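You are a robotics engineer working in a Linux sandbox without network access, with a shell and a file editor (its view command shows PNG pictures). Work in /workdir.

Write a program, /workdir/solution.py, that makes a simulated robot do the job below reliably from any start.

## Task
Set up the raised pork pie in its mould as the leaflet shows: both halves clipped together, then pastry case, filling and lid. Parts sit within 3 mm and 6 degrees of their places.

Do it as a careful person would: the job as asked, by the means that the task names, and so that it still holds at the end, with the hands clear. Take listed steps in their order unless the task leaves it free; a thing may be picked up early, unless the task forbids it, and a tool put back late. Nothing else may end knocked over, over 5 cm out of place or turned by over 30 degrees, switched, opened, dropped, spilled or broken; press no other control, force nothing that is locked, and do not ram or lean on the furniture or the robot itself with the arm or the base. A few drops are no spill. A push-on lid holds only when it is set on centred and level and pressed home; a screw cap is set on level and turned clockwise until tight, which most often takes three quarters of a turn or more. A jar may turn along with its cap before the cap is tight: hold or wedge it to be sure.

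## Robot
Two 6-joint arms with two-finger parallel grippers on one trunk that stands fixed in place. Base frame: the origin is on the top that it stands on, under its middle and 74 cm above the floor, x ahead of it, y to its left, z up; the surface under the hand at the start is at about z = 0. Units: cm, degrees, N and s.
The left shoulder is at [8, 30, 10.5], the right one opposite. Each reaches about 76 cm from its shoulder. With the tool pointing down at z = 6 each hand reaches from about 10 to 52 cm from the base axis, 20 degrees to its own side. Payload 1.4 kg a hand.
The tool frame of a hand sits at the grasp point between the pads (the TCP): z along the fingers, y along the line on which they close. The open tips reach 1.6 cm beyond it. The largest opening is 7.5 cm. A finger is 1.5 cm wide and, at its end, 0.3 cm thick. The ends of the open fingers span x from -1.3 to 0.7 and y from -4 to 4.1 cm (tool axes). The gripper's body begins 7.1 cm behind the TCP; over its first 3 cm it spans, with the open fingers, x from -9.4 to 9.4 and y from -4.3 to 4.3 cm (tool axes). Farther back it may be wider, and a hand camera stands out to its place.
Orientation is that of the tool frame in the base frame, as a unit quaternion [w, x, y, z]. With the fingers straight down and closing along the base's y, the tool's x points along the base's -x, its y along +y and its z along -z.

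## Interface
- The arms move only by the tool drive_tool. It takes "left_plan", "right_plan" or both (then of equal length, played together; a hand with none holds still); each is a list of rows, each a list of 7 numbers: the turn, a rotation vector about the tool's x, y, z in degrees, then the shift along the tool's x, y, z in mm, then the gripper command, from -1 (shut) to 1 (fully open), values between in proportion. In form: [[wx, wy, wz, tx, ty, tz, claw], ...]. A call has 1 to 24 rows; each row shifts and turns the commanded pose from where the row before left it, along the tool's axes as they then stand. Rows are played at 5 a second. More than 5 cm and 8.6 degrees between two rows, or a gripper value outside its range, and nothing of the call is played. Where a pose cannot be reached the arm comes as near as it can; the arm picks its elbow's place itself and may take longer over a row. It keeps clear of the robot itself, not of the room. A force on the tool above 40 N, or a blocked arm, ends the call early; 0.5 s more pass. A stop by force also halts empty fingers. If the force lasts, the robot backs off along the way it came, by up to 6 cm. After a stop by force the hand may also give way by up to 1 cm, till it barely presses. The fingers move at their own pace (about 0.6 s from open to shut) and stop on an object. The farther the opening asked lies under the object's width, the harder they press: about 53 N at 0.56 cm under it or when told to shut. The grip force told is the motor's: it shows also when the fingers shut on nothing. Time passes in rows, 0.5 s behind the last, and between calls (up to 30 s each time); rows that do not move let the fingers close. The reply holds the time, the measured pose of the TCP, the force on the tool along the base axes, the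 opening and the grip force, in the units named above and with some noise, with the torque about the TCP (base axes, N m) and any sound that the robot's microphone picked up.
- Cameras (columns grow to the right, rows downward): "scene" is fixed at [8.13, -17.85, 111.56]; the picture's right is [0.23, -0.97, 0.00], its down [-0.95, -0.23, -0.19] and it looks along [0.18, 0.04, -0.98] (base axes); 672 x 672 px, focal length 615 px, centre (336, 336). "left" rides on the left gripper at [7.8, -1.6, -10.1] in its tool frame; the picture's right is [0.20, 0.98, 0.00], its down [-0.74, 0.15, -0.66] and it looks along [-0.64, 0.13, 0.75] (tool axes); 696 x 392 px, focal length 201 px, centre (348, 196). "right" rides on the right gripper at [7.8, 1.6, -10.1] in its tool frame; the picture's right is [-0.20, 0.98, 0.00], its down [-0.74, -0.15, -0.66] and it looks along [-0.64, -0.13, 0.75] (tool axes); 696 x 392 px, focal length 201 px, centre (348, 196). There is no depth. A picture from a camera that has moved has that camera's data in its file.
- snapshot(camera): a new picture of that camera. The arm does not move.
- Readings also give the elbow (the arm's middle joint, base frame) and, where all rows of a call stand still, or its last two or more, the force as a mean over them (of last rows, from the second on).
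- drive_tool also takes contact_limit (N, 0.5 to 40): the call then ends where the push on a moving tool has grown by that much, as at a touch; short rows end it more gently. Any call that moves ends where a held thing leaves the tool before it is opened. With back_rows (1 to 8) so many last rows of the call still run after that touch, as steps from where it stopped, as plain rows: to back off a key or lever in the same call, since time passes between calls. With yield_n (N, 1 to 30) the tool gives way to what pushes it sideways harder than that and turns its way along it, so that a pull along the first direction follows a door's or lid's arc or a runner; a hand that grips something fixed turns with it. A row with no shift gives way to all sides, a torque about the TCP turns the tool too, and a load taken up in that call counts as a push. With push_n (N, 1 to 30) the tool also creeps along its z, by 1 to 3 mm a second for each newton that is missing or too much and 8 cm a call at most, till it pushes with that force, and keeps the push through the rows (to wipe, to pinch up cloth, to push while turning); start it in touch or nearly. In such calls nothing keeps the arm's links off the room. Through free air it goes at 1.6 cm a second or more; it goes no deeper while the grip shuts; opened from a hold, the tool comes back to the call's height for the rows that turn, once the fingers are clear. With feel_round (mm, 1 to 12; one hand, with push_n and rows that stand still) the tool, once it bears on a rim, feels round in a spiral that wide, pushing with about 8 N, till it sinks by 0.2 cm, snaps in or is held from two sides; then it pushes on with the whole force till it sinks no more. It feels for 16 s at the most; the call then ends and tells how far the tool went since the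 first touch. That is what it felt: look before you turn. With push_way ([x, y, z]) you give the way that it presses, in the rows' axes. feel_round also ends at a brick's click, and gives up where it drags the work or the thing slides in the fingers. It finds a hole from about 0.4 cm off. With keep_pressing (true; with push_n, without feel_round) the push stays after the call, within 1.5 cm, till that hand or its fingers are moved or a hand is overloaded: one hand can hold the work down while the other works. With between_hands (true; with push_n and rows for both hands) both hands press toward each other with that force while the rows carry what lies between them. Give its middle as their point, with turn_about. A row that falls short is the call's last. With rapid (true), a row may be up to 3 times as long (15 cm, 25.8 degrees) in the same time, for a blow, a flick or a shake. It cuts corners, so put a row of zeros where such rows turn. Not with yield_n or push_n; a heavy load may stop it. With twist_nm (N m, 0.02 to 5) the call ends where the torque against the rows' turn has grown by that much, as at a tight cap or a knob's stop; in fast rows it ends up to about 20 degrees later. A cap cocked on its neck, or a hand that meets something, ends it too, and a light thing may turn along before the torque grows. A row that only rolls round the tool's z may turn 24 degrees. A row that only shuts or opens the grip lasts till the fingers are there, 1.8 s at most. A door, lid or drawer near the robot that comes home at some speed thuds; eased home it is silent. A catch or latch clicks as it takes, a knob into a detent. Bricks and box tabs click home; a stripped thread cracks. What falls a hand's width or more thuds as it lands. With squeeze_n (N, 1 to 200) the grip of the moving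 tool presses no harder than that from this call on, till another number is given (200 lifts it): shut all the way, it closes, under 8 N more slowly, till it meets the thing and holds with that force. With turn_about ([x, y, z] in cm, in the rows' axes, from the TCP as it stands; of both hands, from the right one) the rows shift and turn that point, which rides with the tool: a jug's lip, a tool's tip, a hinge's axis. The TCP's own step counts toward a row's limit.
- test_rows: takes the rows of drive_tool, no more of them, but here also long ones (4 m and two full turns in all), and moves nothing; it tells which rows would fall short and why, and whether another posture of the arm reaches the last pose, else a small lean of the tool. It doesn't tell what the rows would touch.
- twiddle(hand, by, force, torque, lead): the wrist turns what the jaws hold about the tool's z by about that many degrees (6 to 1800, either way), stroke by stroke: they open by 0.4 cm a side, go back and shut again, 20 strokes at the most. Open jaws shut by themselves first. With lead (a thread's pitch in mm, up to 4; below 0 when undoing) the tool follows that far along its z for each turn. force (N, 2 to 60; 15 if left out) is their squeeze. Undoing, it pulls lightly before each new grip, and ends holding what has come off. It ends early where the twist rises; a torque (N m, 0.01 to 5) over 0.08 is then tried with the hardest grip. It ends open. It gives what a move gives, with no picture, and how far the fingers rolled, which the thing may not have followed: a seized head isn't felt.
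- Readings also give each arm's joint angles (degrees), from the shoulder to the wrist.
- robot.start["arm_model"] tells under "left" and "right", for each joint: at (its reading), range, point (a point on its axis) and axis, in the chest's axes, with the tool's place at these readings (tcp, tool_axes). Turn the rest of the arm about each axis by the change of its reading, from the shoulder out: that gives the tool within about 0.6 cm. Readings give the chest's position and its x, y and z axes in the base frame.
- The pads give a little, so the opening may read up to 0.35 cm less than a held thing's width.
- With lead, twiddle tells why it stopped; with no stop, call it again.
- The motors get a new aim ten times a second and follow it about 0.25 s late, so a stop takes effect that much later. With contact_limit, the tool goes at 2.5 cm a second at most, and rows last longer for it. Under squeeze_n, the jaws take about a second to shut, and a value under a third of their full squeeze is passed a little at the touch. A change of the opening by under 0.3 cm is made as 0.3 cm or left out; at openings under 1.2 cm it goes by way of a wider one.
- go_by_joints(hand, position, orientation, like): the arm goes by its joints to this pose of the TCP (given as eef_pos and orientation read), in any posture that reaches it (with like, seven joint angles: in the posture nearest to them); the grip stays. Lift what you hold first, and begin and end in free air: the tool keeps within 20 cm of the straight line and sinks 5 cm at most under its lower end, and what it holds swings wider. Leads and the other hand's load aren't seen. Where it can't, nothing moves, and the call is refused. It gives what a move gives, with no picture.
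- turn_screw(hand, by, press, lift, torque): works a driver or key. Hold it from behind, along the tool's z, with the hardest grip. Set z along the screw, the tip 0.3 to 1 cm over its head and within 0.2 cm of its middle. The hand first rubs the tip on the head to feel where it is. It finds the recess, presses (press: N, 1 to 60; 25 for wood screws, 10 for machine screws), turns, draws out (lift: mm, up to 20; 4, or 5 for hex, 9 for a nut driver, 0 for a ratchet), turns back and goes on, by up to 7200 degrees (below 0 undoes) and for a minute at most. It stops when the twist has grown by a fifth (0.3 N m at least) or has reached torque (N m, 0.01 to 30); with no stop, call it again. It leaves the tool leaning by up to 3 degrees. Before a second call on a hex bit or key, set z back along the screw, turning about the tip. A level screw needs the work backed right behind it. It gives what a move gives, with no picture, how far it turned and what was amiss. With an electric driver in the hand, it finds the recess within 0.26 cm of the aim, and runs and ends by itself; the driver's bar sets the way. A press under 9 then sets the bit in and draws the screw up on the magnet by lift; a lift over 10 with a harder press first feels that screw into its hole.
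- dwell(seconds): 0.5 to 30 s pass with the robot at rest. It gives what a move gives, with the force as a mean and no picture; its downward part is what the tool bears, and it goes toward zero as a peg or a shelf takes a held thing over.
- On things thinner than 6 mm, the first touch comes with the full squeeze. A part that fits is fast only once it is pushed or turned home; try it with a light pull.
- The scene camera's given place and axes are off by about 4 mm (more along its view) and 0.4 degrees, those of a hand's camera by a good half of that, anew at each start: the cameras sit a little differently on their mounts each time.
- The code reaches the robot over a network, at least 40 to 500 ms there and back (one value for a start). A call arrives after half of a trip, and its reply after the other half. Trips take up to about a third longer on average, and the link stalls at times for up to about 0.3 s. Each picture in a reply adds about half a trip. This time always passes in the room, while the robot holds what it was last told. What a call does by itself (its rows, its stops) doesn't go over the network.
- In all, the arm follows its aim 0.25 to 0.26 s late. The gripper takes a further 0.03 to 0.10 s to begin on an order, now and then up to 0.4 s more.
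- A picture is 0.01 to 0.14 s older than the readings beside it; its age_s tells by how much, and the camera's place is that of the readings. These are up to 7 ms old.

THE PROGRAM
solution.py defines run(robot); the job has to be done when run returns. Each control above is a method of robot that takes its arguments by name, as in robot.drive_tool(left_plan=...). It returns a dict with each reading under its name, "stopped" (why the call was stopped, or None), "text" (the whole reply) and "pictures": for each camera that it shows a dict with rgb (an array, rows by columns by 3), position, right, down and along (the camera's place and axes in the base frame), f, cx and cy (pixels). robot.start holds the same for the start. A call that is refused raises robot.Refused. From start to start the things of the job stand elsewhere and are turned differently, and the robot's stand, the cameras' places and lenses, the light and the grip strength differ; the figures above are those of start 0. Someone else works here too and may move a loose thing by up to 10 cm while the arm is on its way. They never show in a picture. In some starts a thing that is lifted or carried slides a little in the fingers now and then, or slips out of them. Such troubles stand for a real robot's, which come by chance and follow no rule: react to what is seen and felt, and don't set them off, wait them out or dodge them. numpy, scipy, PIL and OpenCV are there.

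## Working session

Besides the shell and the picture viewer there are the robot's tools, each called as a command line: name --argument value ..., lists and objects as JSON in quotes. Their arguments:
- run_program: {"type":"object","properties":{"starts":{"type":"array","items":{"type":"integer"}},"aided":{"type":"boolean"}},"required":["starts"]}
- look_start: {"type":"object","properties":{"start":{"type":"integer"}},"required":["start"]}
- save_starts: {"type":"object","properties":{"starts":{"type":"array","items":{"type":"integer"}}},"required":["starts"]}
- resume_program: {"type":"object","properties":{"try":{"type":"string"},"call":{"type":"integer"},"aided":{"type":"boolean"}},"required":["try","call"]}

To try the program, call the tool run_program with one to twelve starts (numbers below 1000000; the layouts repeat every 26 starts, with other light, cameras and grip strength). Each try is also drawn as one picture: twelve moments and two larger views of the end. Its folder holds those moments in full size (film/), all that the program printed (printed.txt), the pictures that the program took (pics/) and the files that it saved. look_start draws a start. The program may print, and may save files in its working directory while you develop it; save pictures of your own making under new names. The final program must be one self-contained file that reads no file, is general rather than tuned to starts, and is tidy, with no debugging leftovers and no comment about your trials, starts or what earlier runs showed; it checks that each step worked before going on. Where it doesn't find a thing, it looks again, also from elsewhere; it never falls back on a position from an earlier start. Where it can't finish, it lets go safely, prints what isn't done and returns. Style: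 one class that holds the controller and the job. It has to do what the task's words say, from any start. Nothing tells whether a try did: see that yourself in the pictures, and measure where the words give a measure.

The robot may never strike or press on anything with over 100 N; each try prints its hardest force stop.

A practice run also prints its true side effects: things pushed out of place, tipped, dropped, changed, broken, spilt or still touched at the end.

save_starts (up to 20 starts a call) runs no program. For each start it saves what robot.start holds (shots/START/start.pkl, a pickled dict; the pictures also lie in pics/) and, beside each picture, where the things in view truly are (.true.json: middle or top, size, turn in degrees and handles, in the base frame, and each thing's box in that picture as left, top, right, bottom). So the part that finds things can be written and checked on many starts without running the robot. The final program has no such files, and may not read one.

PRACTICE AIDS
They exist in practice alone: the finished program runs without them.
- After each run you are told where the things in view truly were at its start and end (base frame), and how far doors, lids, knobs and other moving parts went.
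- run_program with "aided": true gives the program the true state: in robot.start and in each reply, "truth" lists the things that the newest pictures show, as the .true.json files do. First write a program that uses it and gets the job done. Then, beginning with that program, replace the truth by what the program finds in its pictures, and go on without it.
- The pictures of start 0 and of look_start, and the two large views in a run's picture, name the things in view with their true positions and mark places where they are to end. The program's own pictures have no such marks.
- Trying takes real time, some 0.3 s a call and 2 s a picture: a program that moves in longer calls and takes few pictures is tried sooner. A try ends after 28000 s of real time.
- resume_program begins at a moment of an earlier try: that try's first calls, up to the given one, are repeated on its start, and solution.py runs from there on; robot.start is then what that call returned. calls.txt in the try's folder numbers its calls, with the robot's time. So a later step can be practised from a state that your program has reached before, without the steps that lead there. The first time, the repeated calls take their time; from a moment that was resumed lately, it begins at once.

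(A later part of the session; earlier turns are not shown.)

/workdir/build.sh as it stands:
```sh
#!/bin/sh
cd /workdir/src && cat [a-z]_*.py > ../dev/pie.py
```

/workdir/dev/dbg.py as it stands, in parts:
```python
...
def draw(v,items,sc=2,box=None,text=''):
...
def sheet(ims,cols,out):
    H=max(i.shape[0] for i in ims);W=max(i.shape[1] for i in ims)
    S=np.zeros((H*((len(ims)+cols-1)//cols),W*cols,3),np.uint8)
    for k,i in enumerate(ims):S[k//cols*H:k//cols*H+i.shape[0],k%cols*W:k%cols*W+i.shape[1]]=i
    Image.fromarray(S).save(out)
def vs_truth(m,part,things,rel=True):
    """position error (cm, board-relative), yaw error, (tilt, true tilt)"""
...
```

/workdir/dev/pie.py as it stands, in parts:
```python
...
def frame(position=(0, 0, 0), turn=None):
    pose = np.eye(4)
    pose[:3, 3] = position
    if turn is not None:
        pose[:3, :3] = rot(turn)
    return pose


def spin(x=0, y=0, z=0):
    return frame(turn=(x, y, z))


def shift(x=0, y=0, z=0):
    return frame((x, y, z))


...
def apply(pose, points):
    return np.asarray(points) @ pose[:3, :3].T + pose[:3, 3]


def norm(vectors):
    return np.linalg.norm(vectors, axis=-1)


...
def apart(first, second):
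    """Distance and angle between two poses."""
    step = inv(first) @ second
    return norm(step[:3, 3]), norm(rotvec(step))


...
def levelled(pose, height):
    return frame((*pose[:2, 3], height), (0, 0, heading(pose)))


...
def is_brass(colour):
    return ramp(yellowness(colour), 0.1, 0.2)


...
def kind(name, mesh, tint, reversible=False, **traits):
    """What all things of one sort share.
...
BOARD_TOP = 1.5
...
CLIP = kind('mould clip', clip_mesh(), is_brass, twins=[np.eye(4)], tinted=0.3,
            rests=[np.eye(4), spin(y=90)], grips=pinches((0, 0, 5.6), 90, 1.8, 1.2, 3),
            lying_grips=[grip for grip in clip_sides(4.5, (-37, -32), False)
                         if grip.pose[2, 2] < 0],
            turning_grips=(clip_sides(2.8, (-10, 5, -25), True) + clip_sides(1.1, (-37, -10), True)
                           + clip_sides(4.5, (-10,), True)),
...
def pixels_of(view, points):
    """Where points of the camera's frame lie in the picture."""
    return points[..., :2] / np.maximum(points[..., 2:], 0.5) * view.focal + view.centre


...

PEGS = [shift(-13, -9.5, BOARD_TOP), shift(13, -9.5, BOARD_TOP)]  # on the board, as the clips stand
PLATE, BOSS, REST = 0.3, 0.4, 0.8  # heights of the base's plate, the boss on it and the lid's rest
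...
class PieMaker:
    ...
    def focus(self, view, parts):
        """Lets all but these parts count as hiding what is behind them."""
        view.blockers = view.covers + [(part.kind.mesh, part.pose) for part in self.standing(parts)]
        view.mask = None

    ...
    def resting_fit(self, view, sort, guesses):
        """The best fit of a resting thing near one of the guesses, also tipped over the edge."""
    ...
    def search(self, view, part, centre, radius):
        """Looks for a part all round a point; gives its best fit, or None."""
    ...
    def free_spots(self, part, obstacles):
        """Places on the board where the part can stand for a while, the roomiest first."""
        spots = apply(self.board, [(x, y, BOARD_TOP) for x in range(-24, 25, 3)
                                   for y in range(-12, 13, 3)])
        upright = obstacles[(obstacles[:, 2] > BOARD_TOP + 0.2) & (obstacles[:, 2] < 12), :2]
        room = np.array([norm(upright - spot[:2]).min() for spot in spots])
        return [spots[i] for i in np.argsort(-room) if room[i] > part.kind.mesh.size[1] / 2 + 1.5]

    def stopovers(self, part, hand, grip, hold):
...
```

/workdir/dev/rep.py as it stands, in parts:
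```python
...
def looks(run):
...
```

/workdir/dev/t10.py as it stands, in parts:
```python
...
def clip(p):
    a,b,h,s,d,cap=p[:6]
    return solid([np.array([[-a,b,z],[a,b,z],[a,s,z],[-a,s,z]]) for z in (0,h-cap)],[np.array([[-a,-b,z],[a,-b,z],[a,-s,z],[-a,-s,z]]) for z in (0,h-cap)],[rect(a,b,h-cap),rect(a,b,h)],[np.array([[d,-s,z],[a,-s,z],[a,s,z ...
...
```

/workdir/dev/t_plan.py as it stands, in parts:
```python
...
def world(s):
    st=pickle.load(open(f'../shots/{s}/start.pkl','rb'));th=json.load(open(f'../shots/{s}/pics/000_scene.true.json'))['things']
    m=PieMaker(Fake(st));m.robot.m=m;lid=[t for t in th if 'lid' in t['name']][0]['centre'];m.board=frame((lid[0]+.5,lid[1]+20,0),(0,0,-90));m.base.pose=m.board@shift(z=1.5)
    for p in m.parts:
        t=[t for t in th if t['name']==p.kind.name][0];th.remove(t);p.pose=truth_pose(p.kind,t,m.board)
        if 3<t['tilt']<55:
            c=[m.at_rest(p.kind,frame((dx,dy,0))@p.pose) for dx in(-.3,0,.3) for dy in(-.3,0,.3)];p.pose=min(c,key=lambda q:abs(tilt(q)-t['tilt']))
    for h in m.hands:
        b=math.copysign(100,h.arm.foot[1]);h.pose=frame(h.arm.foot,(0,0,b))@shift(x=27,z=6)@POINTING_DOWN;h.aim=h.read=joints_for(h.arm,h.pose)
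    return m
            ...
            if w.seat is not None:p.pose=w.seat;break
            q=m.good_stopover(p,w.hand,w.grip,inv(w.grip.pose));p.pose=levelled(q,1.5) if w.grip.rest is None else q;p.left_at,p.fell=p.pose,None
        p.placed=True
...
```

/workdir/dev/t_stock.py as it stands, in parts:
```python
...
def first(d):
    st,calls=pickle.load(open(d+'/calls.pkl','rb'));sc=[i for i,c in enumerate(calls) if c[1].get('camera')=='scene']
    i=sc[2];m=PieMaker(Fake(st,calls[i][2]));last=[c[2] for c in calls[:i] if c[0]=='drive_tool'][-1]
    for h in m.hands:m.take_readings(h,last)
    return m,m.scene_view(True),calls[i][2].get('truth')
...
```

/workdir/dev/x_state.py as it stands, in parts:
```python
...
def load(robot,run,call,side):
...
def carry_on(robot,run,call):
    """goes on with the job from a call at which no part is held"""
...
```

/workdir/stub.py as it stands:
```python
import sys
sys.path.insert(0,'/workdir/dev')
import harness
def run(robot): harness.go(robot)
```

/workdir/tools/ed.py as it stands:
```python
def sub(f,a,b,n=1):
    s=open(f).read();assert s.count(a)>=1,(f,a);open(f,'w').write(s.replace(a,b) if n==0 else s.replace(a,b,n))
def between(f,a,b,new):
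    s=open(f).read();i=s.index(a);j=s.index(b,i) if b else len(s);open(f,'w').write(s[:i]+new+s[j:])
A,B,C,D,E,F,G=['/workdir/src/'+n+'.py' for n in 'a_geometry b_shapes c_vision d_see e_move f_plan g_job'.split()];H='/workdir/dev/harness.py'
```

```bash
cd /workdir; PYTHONPATH=tools python3 - <<'EOF'
from ed import *
sub(D,"PEGS = [shift(-13, -9.5, BOARD_TOP), shift(13, -9.5, BOARD_TOP)]","PEGS = [shift(13, -9.5, BOARD_TOP), shift(-13, -9.5, BOARD_TOP)]")
sub(F,'''        """Places on the board where the part can stand for a while, the roomiest first."""''','''        """Places on the board where the part can stand for a while, roomy and near ones first."""''')
sub(F,'''        return [spots[i] for i in np.argsort(-room) if room[i] > part.kind.mesh.size[1] / 2 + 1.5]
''','''        order = np.argsort(0.15 * norm(spots - part.pose[:3, 3]) - np.minimum(room, 10))
        return [spots[i] for i in order if room[i] > part.kind.mesh.size[1] / 2 + 1.5]
''')
s=open('dev/t_plan.py').read()
s=s.replace("        t=[t for t in th if t['name']==p.kind.name][0];","        t=sorted((t for t in th if t['name']==p.kind.name),key=lambda t:t['centre'][1]*(p.kind is CLIP))[0];")
s=s.replace("p.pose=levelled(q,1.5) if","out[-1]+='%.0f'%apart(p.pose,q)[0];p.pose=levelled(q,1.5) if")
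open('dev/t_plan.py','w').write(s)
EOF
./build.sh; cd dev; export OMP_NUM_THREADS=1; python3 t_plan.py $(seq 0 25) | sed 's/asks [0-9]*//'
```

```text
0 0s  half:r13 half:r11 clip:r9/12 clip:r9/12 case:r15 filling:r1*42 filling:r12 lid:r12
1 0s  half:l17 half:l9 clip:r8/12 clip:l1*11 clip:r10/12 case:r12 filling:r15 lid:r12
2 1s  half:r13 half:r11 clip:r9/12 clip:r10/12 case:r12 filling:r30*35 filling:r1*2 filling:r12 lid:r12
3 0s  half:r14 half:r13 clip:r10/12 clip:r10/12 case:r11 filling:r3*8 filling:r14 lid:r12
4 0s  half:r14 half:r9 clip:r9/12 clip:r9/12 case:r12 filling:r1*22 filling:r12 lid:r12
5 0s  half:r16 half:r13 clip:r8/12 clip:r10/12 case:r9 filling:r1*5 filling:r14 lid:r12
6 0s  half:l15 half:l16 clip:r8/12 clip:l1*11 clip:l9/12 case:r10 filling:r15 lid:r12
7 0s  half:l15 half:r12 clip:r8/12 clip:l1*11 clip:r10/12 case:r11 filling:r2*7 filling:r14 lid:r12
8 0s  half:r12 half:r12 clip:r9/12 clip:r9/12 case:r10 filling:r11*9 filling:r14 lid:r12
9 0s  half:l15 half:l9 clip:r8/12 clip:l1*11 clip:l9/12 case:r14 filling:r1*23 filling:r11 lid:r12
10 0s  half:r15 half:r11 clip:r9/12 clip:r10/12 case:r16 filling:r14 lid:r12
11 0s  half:r12 half:r10 clip:r10/12 clip:r12/12 case:r12 filling:r3*4 filling:r14 lid:r12
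12 0s  half:r15 half:r15 clip:r10/12 clip:r10/12 case:r11 filling:r1*26 filling:r12 lid:r12
13 0s  half:r18 half:r12 clip:r9/12 clip:r10/12 case:r15 filling:r1*6 filling:r14 lid:r12
14 0s  half:r14 half:r7 clip:r10/12 clip:r12/12 case:r14 filling:r11 lid:r12
15 0s  half:l8 half:l11 clip:r8/12 clip:l1*11 clip:l9/12 case:r15 filling:r1*8 filling:r14 lid:r12
16 0s  half:r15 half:r14 clip:r8/12 clip:r9/12 case:r15 filling:r16*14 filling:r12 lid:r12
17 0s  half:l17 half:l16 clip:r9/12 clip:l1*11 clip:r10/12 case:r12 filling:r1*9 filling:r14 lid:r12
18 0s  half:l16 half:l18 clip:r9/12 clip:l1*11 clip:r10/12 case:r10 filling:r1*9 filling:r14 lid:r12
19 0s  half:l15 half:l13 clip:r8/12 clip:l1*11 clip:l9/12 case:r15 filling:r1*19 filling:r12 lid:r12
20 0s  half:r18 half:r14 clip:r9/12 clip:r10/12 case:r12 filling:r2*49 filling:r13 lid:r12
21 1s  half:l1*30 half:r8 half:r15 clip:r9/12 clip:l1*11 clip:r10/12 case:r15 filling:r1*2 filling:r8 lid:r12
22 0s  half:r17 half:r11 clip:r10/12 clip:r10/12 case:r12 filling:r1*18 filling:r14 lid:r12
23 0s  half:l16 half:l15 clip:r9/12 clip:l1*11 clip:r10/12 case:r11 filling:l2*35 filling:l12 lid:r12
24 0s  half:r1*9 half:r12 half:r13 clip:r9/12 clip:r9/12 case:r11 filling:r1*4 filling:r14 lid:r12
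25 0s  half:r14 half:r12 clip:r9/12 clip:r10/12 case:r17 filling:r1*35 filling:r12 lid:r12
```

```bash
cd /workdir; for s in 163 167 159; do echo == $s; grep -n "INJECT\|SETBACK\|take \|inspect\|stock\|HUNT" runs/050_start$s/dev.log | tail -22 | cut -c1-170; done
```

```text
== 163
388:369  SETBACK a move was refused: 1.0266666666666664 is not a number from -1 to 1
389:369  SETBACK a move was refused: 1.0266666666666664 is not a number from -1 to 1
390:369  SETBACK a move was refused: 1.0266666666666664 is not a number from -1 to 1
391:369  SETBACK a move was refused: 1.0266666666666664 is not a number from -1 to 1
392:369  SETBACK a move was refused: 1.0266666666666664 is not a number from -1 to 1
393:369  SETBACK a move was refused: 1.0266666666666664 is not a number from -1 to 1
394:369  SETBACK a move was refused: 1.0266666666666664 is not a number from -1 to 1
395:369  SETBACK a move was refused: 1.0266666666666664 is not a number from -1 to 1
396:369  SETBACK a move was refused: 1.0266666666666664 is not a number from -1 to 1
397:369  SETBACK a move was refused: 1.0266666666666664 is not a number from -1 to 1
398:369  SETBACK a move was refused: 1.0266666666666664 is not a number from -1 to 1
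399:369  SETBACK a move was refused: 1.0266666666666664 is not a number from -1 to 1
400:369  SETBACK a move was refused: 1.0266666666666664 is not a number from -1 to 1
401:369  SETBACK a move was refused: 1.0266666666666664 is not a number from -1 to 1
402:369  SETBACK a move was refused: 1.0266666666666664 is not a number from -1 to 1
403:369  SETBACK a move was refused: 1.0266666666666664 is not a number from -1 to 1
404:369  SETBACK a move was refused: 1.0266666666666664 is not a number from -1 to 1
405:369  SETBACK a move was refused: 1.0266666666666664 is not a number from -1 to 1
406:369  SETBACK a move was refused: 1.0266666666666664 is not a number from -1 to 1
407:369  SETBACK a move was refused: 1.0266666666666664 is not a number from -1 to 1
408:369  SETBACK a move was refused: 1.0266666666666664 is not a number from -1 to 1
409:369  SETBACK a move was refused: 1.0266666666666664 is not a number from -1 to 1
== 167
354:352  SETBACK a move was refused: 1.0266666666666664 is not a number from -1 to 1
355:352  SETBACK a move was refused: 1.0266666666666664 is not a number from -1 to 1
356:352  SETBACK a move was refused: 1.0266666666666664 is not a number from -1 to 1
357:352  SETBACK a move was refused: 1.0266666666666664 is not a number from -1 to 1
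358:352  SETBACK a move was refused: 1.0266666666666664 is not a number from -1 to 1
359:352  SETBACK a move was refused: 1.0266666666666664 is not a number from -1 to 1
360:352  SETBACK a move was refused: 1.0266666666666664 is not a number from -1 to 1
361:352  SETBACK a move was refused: 1.0266666666666664 is not a number from -1 to 1
362:352  SETBACK a move was refused: 1.0266666666666664 is not a number from -1 to 1
363:352  SETBACK a move was refused: 1.0266666666666664 is not a number from -1 to 1
364:352  SETBACK a move was refused: 1.0266666666666664 is not a number from -1 to 1
365:352  SETBACK a move was refused: 1.0266666666666664 is not a number from -1 to 1
366:352  SETBACK a move was refused: 1.0266666666666664 is not a number from -1 to 1
367:352  SETBACK a move was refused: 1.0266666666666664 is not a number from -1 to 1
368:352  SETBACK a move was refused: 1.0266666666666664 is not a number from -1 to 1
369:352  SETBACK a move was refused: 1.0266666666666664 is not a number from -1 to 1
370:352  SETBACK a move was refused: 1.0266666666666664 is not a number from -1 to 1
371:352  SETBACK a move was refused: 1.0266666666666664 is not a number from -1 to 1
372:352  SETBACK a move was refused: 1.0266666666666664 is not a number from -1 to 1
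373:352  SETBACK a move was refused: 1.0266666666666664 is not a number from -1 to 1
374:352  SETBACK a move was refused: 1.0266666666666664 is not a number from -1 to 1
375:352  SETBACK a move was refused: 1.0266666666666664 is not a number from -1 to 1
== 159
322:323  SETBACK a move was refused: 1.0266666666666664 is not a number from -1 to 1
323:323  SETBACK a move was refused: 1.0266666666666664 is not a number from -1 to 1
324:323  SETBACK a move was refused: 1.0266666666666664 is not a number from -1 to 1
325:323  SETBACK a move was refused: 1.0266666666666664 is not a number from -1 to 1
326:323  SETBACK a move was refused: 1.0266666666666664 is not a number from -1 to 1
327:323  SETBACK a move was refused: 1.0266666666666664 is not a number from -1 to 1
328:323  SETBACK a move was refused: 1.0266666666666664 is not a number from -1 to 1
329:323  SETBACK a move was refused: 1.0266666666666664 is not a number from -1 to 1
330:323  SETBACK a move was refused: 1.0266666666666664 is not a number from -1 to 1
331:323  SETBACK a move was refused: 1.0266666666666664 is not a number from -1 to 1
332:323  SETBACK a move was refused: 1.0266666666666664 is not a number from -1 to 1
333:323  SETBACK a move was refused: 1.0266666666666664 is not a number from -1 to 1
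334:323  SETBACK a move was refused: 1.0266666666666664 is not a number from -1 to 1
335:323  SETBACK a move was refused: 1.0266666666666664 is not a number from -1 to 1
336:323  SETBACK a move was refused: 1.0266666666666664 is not a number from -1 to 1
337:323  SETBACK a move was refused: 1.0266666666666664 is not a number from -1 to 1
338:323  SETBACK a move was refused: 1.0266666666666664 is not a number from -1 to 1
339:323  SETBACK a move was refused: 1.0266666666666664 is not a number from -1 to 1
340:323  SETBACK a move was refused: 1.0266666666666664 is not a number from -1 to 1
341:323  SETBACK a move was refused: 1.0266666666666664 is not a number from -1 to 1
342:323  SETBACK a move was refused: 1.0266666666666664 is not a number from -1 to 1
343:323  SETBACK a move was refused: 1.0266666666666664 is not a number from -1 to 1
```

```bash
cd /workdir; for s in 163 167; do echo == $s; grep -v "refused" runs/050_start$s/dev.log | grep  "INJECT\|SETBACK\|take \|inspect\|stock\|HUNT" | tail -9 | cut -c1-170; done; sed -n 360,366p runs/050_start163/calls.txt | cut -c1-150
```

```text
== 163
349  take case right 2.4 [-0.49 0.00 5.80|0.0 -20.0 0.0]  [23. 17. 96. 50. 11. 33.]
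352  inspect case 0.54 [13.12 12.09 1.50|-0.0 0.0 80.4] e(-0.0 -0.0 -0.0 0 0/0)
352  take case right 2.4 [-0.49 0.00 5.80|0.0 -20.0 0.0]  [23. 17. 96. 50. 11. 32.]
360  INJECT case 0.62
362  SETBACK the pastry case has slipped out
366  stock
366  take case right 1.4 [-0.56 2.96 2.80|-89.8 -7.9 7.9] aside [ 27.  27.  81.  65.  -1. -12.]
369  inspect case 0.63 [8.05 8.34 4.44|41.3 97.2 93.9] e(-0.1 0.2 0.1 0 90/90)
369  take case right 1.5 [-0.49 2.98 2.80|-89.0 -15.7 15.7] aside [ 27.  19.  93.  53.  -3. -12.]
== 167
330  take case right 2.8 [-0.52 0.00 5.78|0.0 -10.0 0.0]  [-14.  14. 100.  56.   0.   1.]
333  inspect case 0.48 [16.59 9.33 1.50|0.0 0.0 72.9] e(0.1 -0.4 -0.0 -2 0/0)
333  take case right 2.9 [-0.52 0.00 5.78|0.0 -10.0 0.0]  [-15.  15.  99.  56.   0.   2.]
341  INJECT case 0.83
343  SETBACK the pastry case has slipped out
348  stock
348  take case right 1.3 [-0.56 2.96 2.80|-89.8 -7.9 7.9] aside [ 11.  13. 101.  63.  -5. -61.]
352  inspect case 0.63 [2.75 5.59 4.43|13.5 115.2 115.1] e(-0.1 -0.0 -0.0 -1 89/90)
352  take case right 1.2 [-0.56 2.96 2.80|-89.8 -7.9 7.9] aside [ 12.  13. 101.  63.  -4. -59.]
360 942.7 s snapshot
361 948.6 s drive_tool
362 950.0 s drive_tool
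363 951.0 s drive_tool
364 956.5 s drive_tool
365 960.5 s drive_tool
366 960.7 s snapshot
```

```bash
cd /workdir; cat > solution.py <<'EOF'
import sys
sys.path.insert(0,'/workdir/dev')
from x_state import *
def run(robot): carry_on(robot,'050_start163',365)
EOF
ls runs/050_start163 | head -20; sed -n 1,3p runs/050_start163/calls.txt
```

```text
calls.pkl
calls.txt
dev.log
film
film.png
ov
pics
printed.txt
solution.py
states.pkl
1 0.1 s snapshot
2 6.2 s drive_tool
3 9.4 s drive_tool
```

resume_program --try "050_start163" --call 365 --aided true

```text
start 163: the program ran to its end; ended at 1386 s after 168 calls; force stops 0; side effects: none; picture: runs/051_start163/film.png
truly, at the start (base frame, cm): mould half middle [26.4, 23.6, 4.1], turned -142.0 degrees; mould half middle [40.1, 11.4, 4.1], turned -125.0 degrees; mould clip middle [19.5, 11.0, 4.3], turned -90.0 degrees; mould clip middle [19.5, -15.0, 4.3], turned -90.0 degrees; pastry case middle [41.1, -15.1, 4.3], turned -10.0 degrees; pork filling middle [20.8, -31.3, 3.2], turned -105.0 degrees; pastry lid middle [28.5, -22.0, 3.7], turned -90.0 degrees; pork pie leaflet middle [59.7, -6.5, 13.3], turned -88.0 degrees; mould base middle [29.0, -2.0, 1.9], turned -90.0 degrees; red prep board middle [29.0, -2.0, 1.8], turned -90.0 degrees
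truly, at the end (base frame, cm): mould half middle [30.6, -2.1, 4.4], turned -90.0 degrees; mould half middle [27.3, -2.0, 4.4], turned 90.0 degrees; mould clip middle [28.9, 4.2, 4.6], turned 90.0 degrees; mould clip middle [28.9, -8.2, 4.6], turned -90.0 degrees; pastry case middle [29.0, -2.1, 5.0], turned 91.0 degrees; pork filling middle [29.0, -2.1, 4.8], turned -85.0 degrees; pastry lid middle [29.1, -2.0, 8.6], turned -90.0 degrees
The pie is set up.
```

```bash
cd /workdir; cp stub.py solution.py; for s in 160 165; do echo == $s; grep -v "refused" runs/050_start$s/dev.log | grep  "INJECT\|SETBACK\|take \|inspect\|stock\|HUNT\|facing" | awk '/INJECT clip/{f=1} f' | head -42 | cut -c1-150; done
```

```text
== 160
108  INJECT clip 0.65
110  SETBACK the mould clip has slipped out
116  stock clip off [ -4. -25.  -0.] 68 (0, 0)
116  take clip right 3.5 [0.61 -0.00 5.38|15.7 -0.0 179.3]  [ 21.  -7. 123.  54.  -1.  -8.]
119  SETBACK the mould clip is not where it was
124  stock clip MISSING
124  HUNT clip
127  stock clip MISSING
128  take clip NONE
131  SETBACK the mould clip is not where it was
135  stock clip MISSING
135  take clip right 2.9 [-0.61 0.00 5.38|0.0 -10.0 0.0]  [-43.  -6. 122.  57.   7.  46.]
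138   facing x [-0. -1. -0.] z [ 0. -0.  1.] s0.58
138  inspect clip 0.58 [12.98 -9.45 1.50|-0.0 0.0 -1.3] e(0.0 0.0 0.0 -1 0/0)
138  take clip right 2.9 [-0.61 0.00 5.38|0.0 -10.0 0.0]  [-43.  -6. 122.  57.   7.  48.]
146  INJECT clip 0.80
147  SETBACK the mould clip has slipped out
152  stock clip MISSING clip MISSING
152  take half right 1.3 [-0.68 3.20 4.58|0.0 -10.0 0.0] TRUE-UP [ -7.  10. 107.  62.  10.  83.]
155  inspect half 0.69 [-0.05 0.12 1.78|-0.0 0.0 -0.7] e(0.0 0.1 -0.0 -1 0/0)
158  stock clip MISSING clip MISSING
158  take half right 1.2 [0.68 3.20 4.58|15.7 -0.0 179.3] TRUE-UP [ -9.  -5. 122.  61.  10.  81.]
161  inspect half 0.66 [-0.01 -0.10 1.78|-0.0 0.0 179.8] e(-0.1 0.1 -0.0 -0 0/0)
164  stock clip MISSING clip MISSING
164  take clip NONE
167  inspect clip 0.49 [7.34 -1.01 1.77|-0.0 0.0 -4.9] e(1.2 -0.3 0.0 -4 0/0)
167  take clip right 1.2 [-0.61 0.00 5.38|0.0 -10.0 0.0] aside [-23.   4. 112.  61.   9.  72.]
169   facing x [-0. -1. -0.] z [-0. -0.  1.] s0.57
169  inspect clip 0.57 [7.05 -2.37 1.80|0.0 0.0 -0.6] e(-0.1 -0.0 0.0 0 0/0)
169  take clip NONE
169  SETBACK the mould clip cannot be reached
173  stock clip MISSING clip MISSING
173  HUNT clip
176  stock clip MISSING clip MISSING
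180  stock clip MISSING clip MISSING
184  stock clip MISSING clip MISSING
190  stock clip MISSING clip MISSING
193  stock clip MISSING clip MISSING
196  stock clip MISSING clip MISSING
197  take clip right 2.8 [-0.61 0.00 5.38|0.0 -10.0 0.0]  [ 26.  -4. 121.  55.   5.  29.]
203   facing x [-0.4 -0.9 -0. ] z [-0.5  0.2  0.9] s0.54
203  inspect clip 0.00 [-11.64 -5.03 2.81|29.5 -4.4 -21.3] e(-1.1 0.6 0.9 47 30/0)
== 165
115  INJECT clip 0.45
117  SETBACK the mould clip has slipped out
122  stock clip off [-0. -0. -0.] -77 (90, 90)
122  take clip NONE
125   facing x [ 0. -0. -1.] z [ 0.1  1.  -0. ] s0.47
125  inspect clip 0.48 [5.40 -15.47 0.80|-123.4 8.0 123.4] e(-0.0 -0.1 0.0 35 90/90)
125  take clip NONE
125  SETBACK the mould clip cannot be reached
129  stock clip off [ 0. -1.  3.] -90 (15, 90)
129  take clip left 3.3 [0.61 -0.00 5.38|15.7 -0.0 179.3]  [-67.   1. 118.  41. -11. -58.]
132   facing x [0.4 0.9 0. ] z [-0.5  0.2  0.9] s0.52
132  inspect clip 0.16 [4.24 -15.86 1.58|-6.6 -44.0 154.7] e(-2.2 -1.3 3.2 -13 32/90)
132  take clip left 3.8 [0.48 -0.00 5.40|31.3 -0.0 177.3]  [-87.  -7. 134.  22. -19.  35.]
135  SETBACK the mould clip is not where it was
140  stock clip MISSING
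140  take clip right 3.0 [0.61 -0.00 5.38|15.7 -0.0 179.3]  [ 48.   1. 116.  56.  -7. -43.]
143   facing x [-0. -1.  0.] z [-0.  0.  1.] s0.57
143  inspect clip 0.57 [13.22 -9.38 1.50|0.0 0.0 -1.6] e(0.1 -0.2 -0.0 -2 0/0)
143  take clip right 3.0 [0.61 -0.00 5.38|15.7 -0.0 179.3]  [ 48.   0. 116.  56.  -6. -40.]
152  INJECT clip 0.79
153  SETBACK the mould clip has slipped out
157  stock clip off [-0. -3.  0.] 54 (90, 90) clip off [-0. -1.  0.] 31 (90, 90)
157  take half left 1.3 [0.68 3.20 4.58|15.7 -0.0 179.3] TRUE-UP [-48.  21.  93.  59.   7.  44.]
160  inspect half 0.54 [0.09 -0.00 1.82|-0.3 0.3 178.0] e(-0.1 0.1 -0.0 -1 0/0)
164  stock clip off [-0. -3.  0.] 54 (90, 90) clip off [-0. -1.  0.] 31 (90, 90)
164  take half left 1.8 [-0.48 3.20 4.60|0.0 -20.0 0.0] TRUE-UP [-39.  27.  85.  56.  16.  51.]
167  inspect half 0.29 [0.01 0.25 1.82|-0.2 -0.2 -1.8] e(0.1 0.1 -0.0 0 0/0)
171  stock clip off [-0. -3.  0.] 54 (90, 90) clip off [-0. -1.  0.] 31 (90, 90)
172  take clip right 20.8 [-1.18 0.00 0.61|-0.0 -100.0 -0.0] aside [ 39.  19. 103.  51.   7.  41.]
175   facing x [-1.   0.3 -0.1] z [-0.1 -0.   1. ] s0.50
175  inspect clip 0.33 [9.67 -1.39 1.71|2.0 6.7 -105.5] e(-2.1 0.2 2.4 89 6/90)
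175  take clip right 2.5 [0.48 -0.00 5.40|31.3 -0.0 177.3]  [ 46.   7. 109.  48.  20.  59.]
177   facing x [-1.   0.2 -0.1] z [-0.1  0.   1. ] s0.43
177  inspect clip 0.41 [9.40 -1.29 1.65|4.3 4.0 -104.3] e(-1.9 0.6 2.3 -89 5/90)
177  take clip right 2.6 [0.48 -0.00 5.40|31.3 -0.0 177.3]  [ 47.  11. 105.  51.  22.  59.]
181  SETBACK the mould clip is not where it was
185  stock clip off [-0. -3.  0.] 54 (90, 90) clip off [-2.  0.  2.] 88 (5, 90)
185  take clip right 3.2 [0.61 -0.00 5.38|15.7 -0.0 179.3]  [43. 16. 98. 59. 13. 59.]
188   facing x [-1.   0.3 -0.1] z [-0.   0.1  1. ] s0.50
188  inspect clip 0.33 [9.39 -1.34 1.66|5.9 -1.4 -104.7] e(-1.8 0.8 2.4 -90 5/90)
188  take clip right 3.5 [0.61 -0.00 5.38|15.7 -0.0 179.3]  [43. 20. 92. 64. 13. 57.]
192  SETBACK the mould clip is not where it was
```

```bash
cd /workdir; for d in runs/04[0-8]_*; do if [ -f $d/dev.log ] && grep -q "clip has slipped" $d/dev.log; then echo == $d $(tail -1 $d/printed.txt); grep  "INJECT\|SETBACK\|take \|inspect\|stock\|HUNT" $d/dev.log | grep -A5 "clip has slipped" | cut -c1-130 | head -14; fi; done
```

```text
== runs/040_start111 FAILED RuntimeError('too many setbacks')
183  SETBACK the mould clip has slipped out
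189  stock clip off [ 0.  1. -0.] -173 (0, 0)
189  take clip left 2.4 [0.61 -0.00 5.38|15.7 -0.0 179.3]  [-71.  22.  90.  58.   2.  11.]
192  inspect clip 0.50 [4.13 -10.74 1.50|0.0 -0.0 1.8] e(0.2 -0.0 -0.0 1 0/0)
192  take clip left 2.5 [-0.48 0.00 5.40|0.0 -20.0 0.0]  [-70.  14. 101.  46.   6.  17.]
240  inspect clip 0.55 [6.14 -0.14 1.76|-0.2 -0.1 2.1] e(-0.8 0.4 0.0 -10 0/0)
--
329  SETBACK the mould clip has slipped out
334  stock clip off [-1.  1. -0.] 8 (0, 0) clip off [ 0.  1. -0.] -79 (90, 90)
334  take clip left 20.7 [-1.18 0.00 4.01|-0.0 -100.0 -0.0] aside [-44.   2. 123.  45.  -0.  -0.]
337  inspect clip 0.53 [-12.20 -2.74 2.30|99.7 43.0 -99.7] e(0.1 0.0 -0.0 76 90/90)
337  take clip left 3.7 [-1.17 -0.00 5.02|-87.3 -0.0 157.4] aside [-44. -28. 149.  27.  -0.  -1.]
340  inspect clip 0.57 [-12.26 -2.81 2.30|99.9 42.9 -99.9] e(0.1 0.1 0.0 33 90/90)
--
== runs/040_start115 The pie is set up.
129  SETBACK the mould clip has slipped out
133  stock clip off [-1.  0.  0.] 66 (90, 90)
133  take clip right 20.9 [-1.18 0.00 0.61|-0.0 -100.0 -0.0] aside [-19. -18. 139.  53.   8.  56.]
136  inspect clip 0.54 [12.24 -4.89 2.30|-11.5 89.5 11.5] e(0.0 -0.0 0.0 60 90/90)
136  take clip right 20.9 [-1.18 0.00 0.61|-0.0 -100.0 -0.0] aside [-19. -17. 139.  53.   8.  56.]
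157  stock
== runs/042_start106 FAILED RuntimeError('too many setbacks')
149  SETBACK the mould clip has slipped out
154  stock filling MISSING
154  take clip right 3.3 [-0.48 0.00 5.40|0.0 -20.0 0.0]  [-29. -31. 139.  63.  18.  62.]
157  inspect clip 0.52 [12.96 -9.54 1.50|0.0 -0.0 -5.7] e(0.1 -0.1 -0.0 -3 0/0)
157  take clip right 3.4 [-0.48 0.00 5.40|0.0 -20.0 0.0]  [-29. -30. 138.  64.  18.  66.]
186  inspect clip 0.68 [-6.22 -0.15 1.80|0.1 0.2 178.5] e(-0.1 -0.1 0.0 -1 0/0)
== runs/042_start125 The pie is set up.
205  SETBACK the mould clip has slipped out
210  stock clip off [ 0. -0.  0.] 85 (90, 90)
210  take clip right 3.3 [-1.17 -0.00 5.02|-87.3 -0.0 157.4] aside [ 55.  -9. 137.  24.  15.  26.]
213  inspect clip 0.44 [0.66 -9.88 2.30|-87.9 55.0 87.9] e(0.1 -0.1 0.0 -44 90/90)
213  take clip right 20.7 [-1.18 0.00 0.61|-0.0 -100.0 -0.0] aside [ 49.   8. 116.  47.   4.  22.]
232  stock clip off [ 0. -1.  0.] 18 (90, 90)
--
299  SETBACK the mould clip has slipped out
304  stock clip off [ 0. -0. -0.] -80 (90, 90)
304  take clip left 4.6 [-1.17 -0.00 5.02|-87.3 -0.0 157.4] aside [-55. -27. 148.  37. -23. -43.]
307  inspect clip 0.52 [-22.18 -8.35 2.30|74.5 65.8 -74.5] e(0.2 0.0 0.0 -47 90/90)
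307  take clip left 4.6 [-1.17 -0.00 5.02|-87.3 -0.0 157.4] aside [-55. -27. 148.  36. -23. -43.]
326  stock
== runs/047_start118 FAILED RuntimeError('too many setbacks')
326  SETBACK the mould clip has slipped out
332  stock
332  take clip right 3.6 [0.78 -0.00 5.30|0.0 0.0 180.0]  [ 62.   3. 115.  62.   0. -29.]
335  inspect clip 0.64 [-12.84 -9.38 1.50|0.0 0.0 -5.3] e(0.1 0.0 -0.0 -3 0/0)
335  take clip right 3.6 [0.78 -0.00 5.30|0.0 0.0 180.0]  [ 61.   3. 114.  62.  -0. -24.]
342  SETBACK the mould clip has slipped out
== runs/048_start149 Not in place: pastry lid.
182  SETBACK the mould clip has slipped out
187  stock clip off [0. 2. 2.] 77 (0, 90)
187  take clip right 1.4 [0.48 -0.00 5.40|31.3 -0.0 177.3] aside [ 43.  -4. 121.  49. -14. -45.]
190  inspect clip 0.59 [12.35 -7.15 2.30|31.5 85.9 -31.6] e(0.0 0.4 0.0 -55 90/90)
190  take clip right 3.5 [-1.17 -0.00 5.02|-87.3 -0.0 157.4] aside [ 40. -21. 146.  24.  -5.  -8.]
193  inspect clip 0.50 [12.89 -7.11 2.30|31.5 85.9 -31.5] e(0.1 -0.1 0.0 -8 90/90)
```

```bash
cd /workdir; cat dev/t_find.py; cat dev/t_hand.py; grep -n "mould clip" runs/050_start160/printed.txt | head -3; python3 - <<'EOF'
import pickle
st,calls=pickle.load(open('/workdir/runs/050_start160/calls.pkl','rb'))
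for c in (116,119,124,152,203):
    T=calls[c-1][2].get('truth')
    print(c,[(t['name'][6:],t['centre'],t['yaw'],t['tilt']) for t in T if 'clip' in t['name'] or 'base' in t['name']])
EOF
```

```text
"""t_find.py RUN kind call.. : search for a kind in recorded scene pictures"""
import sys,pickle,glob,time
from dbg import *
class Fake:
    def __init__(s,st):s.start=st
    def snapshot(s,camera):return s.r
d=glob.glob(f'/workdir/runs/{sys.argv[1]}*')[0];st,calls=pickle.load(open(d+'/calls.pkl','rb'));ims=[]
states=pickle.load(open(d+'/states.pkl','rb'))
for c in map(int,sys.argv[3:]):
    f=Fake(st);f.r=calls[c-1][2];m=PieMaker(f);last=[x[2] for x in calls[:c] if x[0]=='drive_tool'][-1]
    for h in m.hands:m.take_readings(h,last)
    v=m.scene_view(True);s=[s for s in states if s['call']<c]
    if s:
        todo=list(s[-1]['parts']);A=m.board@inv(s[-1]['board'])
        for p in [m.base]+m.parts:
            e=next((e for e in todo if e[0]==p.kind.name.split()[1]),None)
            if e:p.pose,p.placed=A@e[1],e[2];todo=[x for x in todo if x is not e]
    p=min((p for p in m.parts if sys.argv[2] in p.kind.name),key=lambda p:p.pose is not None);p.pose=None
    r=m.search(v,p,m.board[:3,3],44)
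    print(c,r and 'rating %.2f sup %.2f shown %.2f tint %.2f'%(r.rating,r.support,r.shown,r.tinted),r and apply(r.pose,p.kind.centre),r and round(tilt(r.pose)))
    ims.append(draw(v,[(a,b,(255,0,255)) for a,b in v.covers]+([(p.kind.mesh,r.pose)] if r else []),2,(230,150,620,450),str(c)))
sheet(ims,3,'/tmp/m.png')
"""t_hand.py RUN kind call : search in a recorded hand picture"""
from rep import *
ims=[]
for call,m,h,v,T,s in looks(sys.argv[1]):
    if call in map(int,sys.argv[3:]):
        p=min((p for p in m.parts if sys.argv[2] in p.kind.name),key=lambda p:p.pose is not None and norm((p.pose-h.pose)[:2,3]));p.pose=None
        r=m.search(v,p,h.pose[:3,3],12)
        print(call,r and 'rating %.2f sup %.2f shown %.2f tint %.2f'%(r.rating,r.support,r.shown,r.tinted),r and vs_truth(m,Record(kind=p.kind,pose=r.pose),T))
        ims.append(draw(v,[(p.kind.mesh,r.pose)] if r else [],1,None,str(call)))
sheet(ims,2,'/tmp/m2.png')
2:Setback: the mould clip has slipped out.
3:Setback: the mould clip is not where it was.
4:Setback: the mould clip is not where it was.
116 [('clip', [28.8, -20.5, 4.3], -158.0, 0), ('base', [34.0, -32.0, 1.9], -90.0, 0)]
119 [('clip', [28.8, -20.5, 4.3], -158.0, 0), ('base', [34.0, -32.0, 1.9], -90.0, 0)]
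124 [('clip', [28.8, -20.5, 4.3], -158.0, 0), ('clip', [24.5, -45.0, 4.3], -90.0, 0), ('base', [34.0, -32.0, 1.9], -90.0, 0)]
152 [('clip', [28.8, -20.5, 4.3], -158.0, 0), ('clip', [31.7, -39.0, 4.6], -91.0, 0), ('base', [34.0, -32.0, 1.9], -90.0, 0)]
203 [('clip', [28.8, -20.5, 4.3], -158.0, 0), ('clip', [31.7, -39.0, 4.6], -91.0, 0), ('base', [34.0, -32.0, 1.9], -90.0, 0)]
```

View /workdir/runs/050_start160/ov/152.jpg

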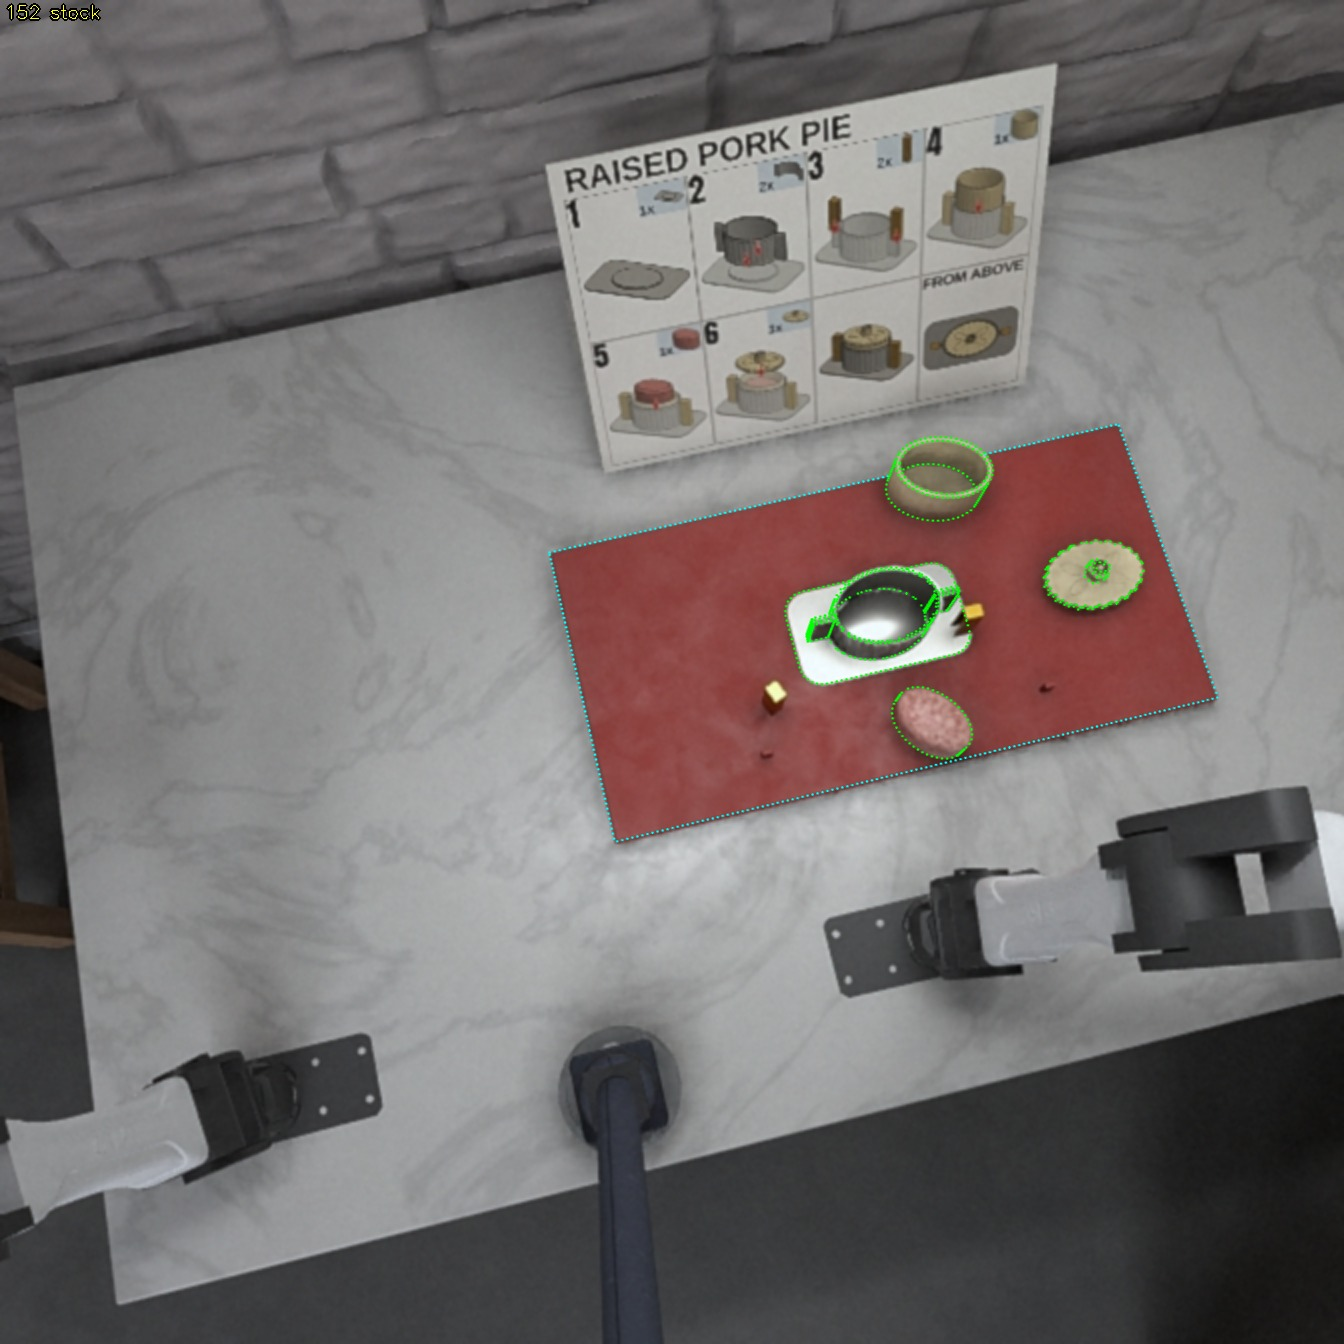

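```bash
cd /workdir/dev; export OMP_NUM_THREADS=1; python3 t_find.py 050_start160 clip 116 124 152 173; python3 t_find.py 050_start165 clip 122 157; cat > /tmp/t1.py <<'EOF'
import sys;sys.path.insert(0,'/workdir/dev')
sys.argv=['x','050_start160','clip','152']
exec(open('/workdir/dev/t_find.py').read())
T=calls[151][2]['truth'];b=[t for t in T if 'board' in t['name']][0]
A=m.board@inv(frame((*b['centre'][:2],0),(0,0,b['yaw'])))
for t in T:
    if 'clip' in t['name']:
        P=A@frame(np.array(t['centre'])-(0,0,2.8),(0,0,t['yaw']))
        r=m.resting_fit(v,CLIP,[P]);print('true start',P[:3,3],'rating %.2f sup %.2f shown %.2f tint %.2f'%(r.rating,r.support,r.shown,r.tinted),r.pose[:3,3])
        px=pixels_of(v,apply(inv(v.pose),apply(P,[(0,0,5.6),(0,0,2.8)]))).round().astype(int)
        print(px,[v.image[y,x] for x,y in px],[v.mask[y,x] for x,y in px])
ims=[cv2.resize(x[290:380,360:520],None,fx=6,fy=6,interpolation=0) for x in (np.clip(v.image,0,255).astype(np.uint8),np.dstack([v.mask*255,is_brass(v.image)*255,v.mask*0]).astype(np.uint8))]
sheet(ims,1,'/tmp/m.png')
EOF
python3 /tmp/t1.py
```

```text
116 rating 0.67 sup 0.67 shown 1.00 tint 1.00 [ 28.25 -21.63   4.4 ] 0
124 rating 0.65 sup 0.65 shown 1.00 tint 1.00 [ 28.24 -21.62   4.4 ] 0
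152 rating 0.65 sup 0.65 shown 1.00 tint 1.00 [ 28.24 -21.62   4.4 ] 0
173 rating 0.65 sup 0.65 shown 1.00 tint 1.00 [ 28.24 -21.62   4.4 ] 0
122 rating 0.57 sup 0.75 shown 0.78 tint 0.76 [18.97  0.27  0.73] 90
157 rating 0.54 sup 0.56 shown 0.87 tint 0.96 [18.69  0.5   0.73] 90
152 rating 0.65 sup 0.65 shown 1.00 tint 1.00 [ 28.24 -21.62   4.4 ] 0
true start [ 28.34 -21.45   1.5 ] rating 0.66 sup 0.66 shown 1.00 tint 1.00 [ 28.29 -21.54   1.5 ]
[[387 345]
 [386 349]] [array([242.83, 250.4 , 186.83], dtype=float32), array([164.17, 144.67,  94.63], dtype=float32)] [np.float32(1.0), np.float32(1.0)]
true start [ 31.34 -39.94   1.8 ] rating 0.70 sup 0.70 shown 0.63 tint 1.00 [ 31.27 -39.98   1.8 ]
[[486 305]
 [482 309]] [array([226.34, 189.68,  68.01], dtype=float32), array([81.94, 59.86, 19.77], dtype=float32)] [np.float32(1.0), np.float32(0.0)]
```

View /tmp/m.png

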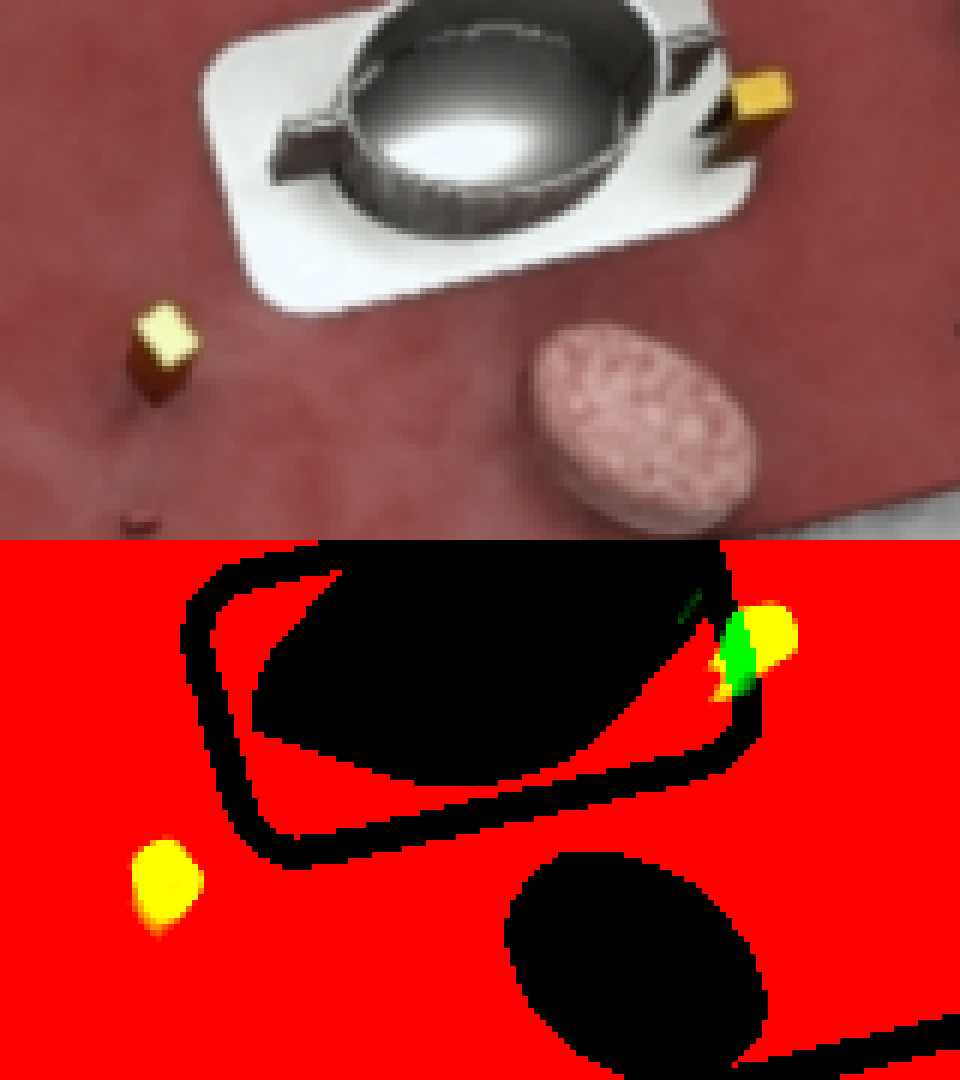

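```bash
cd /workdir/dev; export OMP_NUM_THREADS=1; grep "^11[6-9]\|^20[0-3]" ../runs/050_start160/dev.log | cut -c1-160; cat > /tmp/t2.py <<'EOF'
import sys;sys.path.insert(0,'/workdir/dev')
from rep import *
ims=[]
for call,m,h,v,T,s in looks(sys.argv[1]):
    if call in map(int,sys.argv[2:]):
        p=min((p for p in m.parts if p.kind is CLIP and p.pose is not None and not p.placed),key=lambda p:norm((p.pose-h.pose)[:2,3]))
        m.focus(v,[p])
        b=[t for t in T if 'board' in t['name']][0];A=m.board@inv(frame((*b['centre'][:2],0),(0,0,b['yaw'])))
        t=min((t for t in T if 'clip' in t['name']),key=lambda t:norm(t['centre']-p.pose[:3,3]))
        P=A@frame(np.array(t['centre']),(0,0,t['yaw']))@(spin(y=90) if t['tilt']>60 else np.eye(4))@shift(z=-2.8)
        def show(n,r):print(call,n,r and 'rating %.2f sup %.2f shown %.2f tint %.2f'%(r.rating,r.support,r.shown,r.tinted),r and vs_truth(m,Record(kind=CLIP,pose=r.pose),T))
        r=m.resting_fit(v,CLIP,[p.pose]);show('rest',r)
        q=m.resting_fit(v,CLIP,[P]);show('true',q)
        show('search3',m.search(v,p,p.pose[:3,3],3));show('search12',m.search(v,p,p.pose[:3,3],12))
        c=pixels_of(v,apply(inv(v.pose),apply(P,CLIP.centre)));box=(max(0,c[0]-70),max(0,c[1]-60),c[0]+70,c[1]+60);v.mask=None
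        ims+=[draw(v,[],4,box,str(call)),draw(v,[(CLIP.mesh,r.pose),(CLIP.mesh,q.pose,(0,0,255))],4,box)]
sheet(ims,2,'/tmp/m.png')
EOF
python3 /tmp/t2.py 050_start160 119 203
```

```text
116  stock clip off [ -4. -25.  -0.] 68 (0, 0)
116  take clip right 3.5 [0.61 -0.00 5.38|15.7 -0.0 179.3]  [ 21.  -7. 123.  54.  -1.  -8.]
118  !! right hand out of reach, approached as far as the arm can: row 1 (row 1: the arm would meet the robot's body; short by 0.5 cm and 0.0 degrees)
118   glide r 2 [ 28. -22.  13.] miss [-23.98   0.7    0.64]
119  look r fix 0.16 brd 0.18
119  SETBACK the mould clip is not where it was
200   glide l 2 [ 1. 57. 16.] miss [ 0.06  0.04 -0.01]
202   glide r 2 [ 28. -19.  13.] miss [-0.11 -0.    0.05]
203  look r fix 0.17 brd 0.78
203   facing x [-0.4 -0.9 -0. ] z [-0.5  0.2  0.9] s0.54
203  inspect clip 0.00 [-11.64 -5.03 2.81|29.5 -4.4 -21.3] e(-1.1 0.6 0.9 47 30/0)
203  take clip right 3.2 [0.78 -0.00 5.30|0.0 0.0 180.0]  [ 49. -16. 135.  49.  27. -22.]
119 rest rating 0.00 sup 0.00 shown 0.00 tint 0.00 (array([-0.05, -0.07,  0.  ]), 7.274378865640557, (0, 0))
119 true rating 0.00 sup 0.00 shown 0.00 tint 0.00 (array([-0., -0., -0.]), 0.0, (0, 0))
119 search3 None None
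119 search12 rating 0.00 sup 0.15 shown 0.34 tint 0.00 (array([-7.77,  8.77, -2.  ]), -110.10412014808435, (90, 0))
203 rest rating 0.00 sup 0.07 shown 1.00 tint 0.00 (array([-0.16,  2.92, -0.  ]), 157.9920743601889, (0, 0))
203 true rating 0.57 sup 0.57 shown 1.00 tint 1.00 (array([ 0.09, -0.01, -0.  ]), -0.7478453972408374, (0, 0))
203 search3 rating 0.57 sup 0.57 shown 1.00 tint 1.00 (array([ 0.1 , -0.01, -0.  ]), -0.31848630321707105, (0, 0))
203 search12 rating 0.57 sup 0.57 shown 1.00 tint 1.00 (array([ 0.1 , -0.01, -0.  ]), -0.31848630321707105, (0, 0))
```

View /tmp/m.png

```text
read_image /tmp/m.png failed: ret.returncode=1, ret.stderr=b'convert: the picture is 4756x960 pixels; each side may be at most 4096\n'
```

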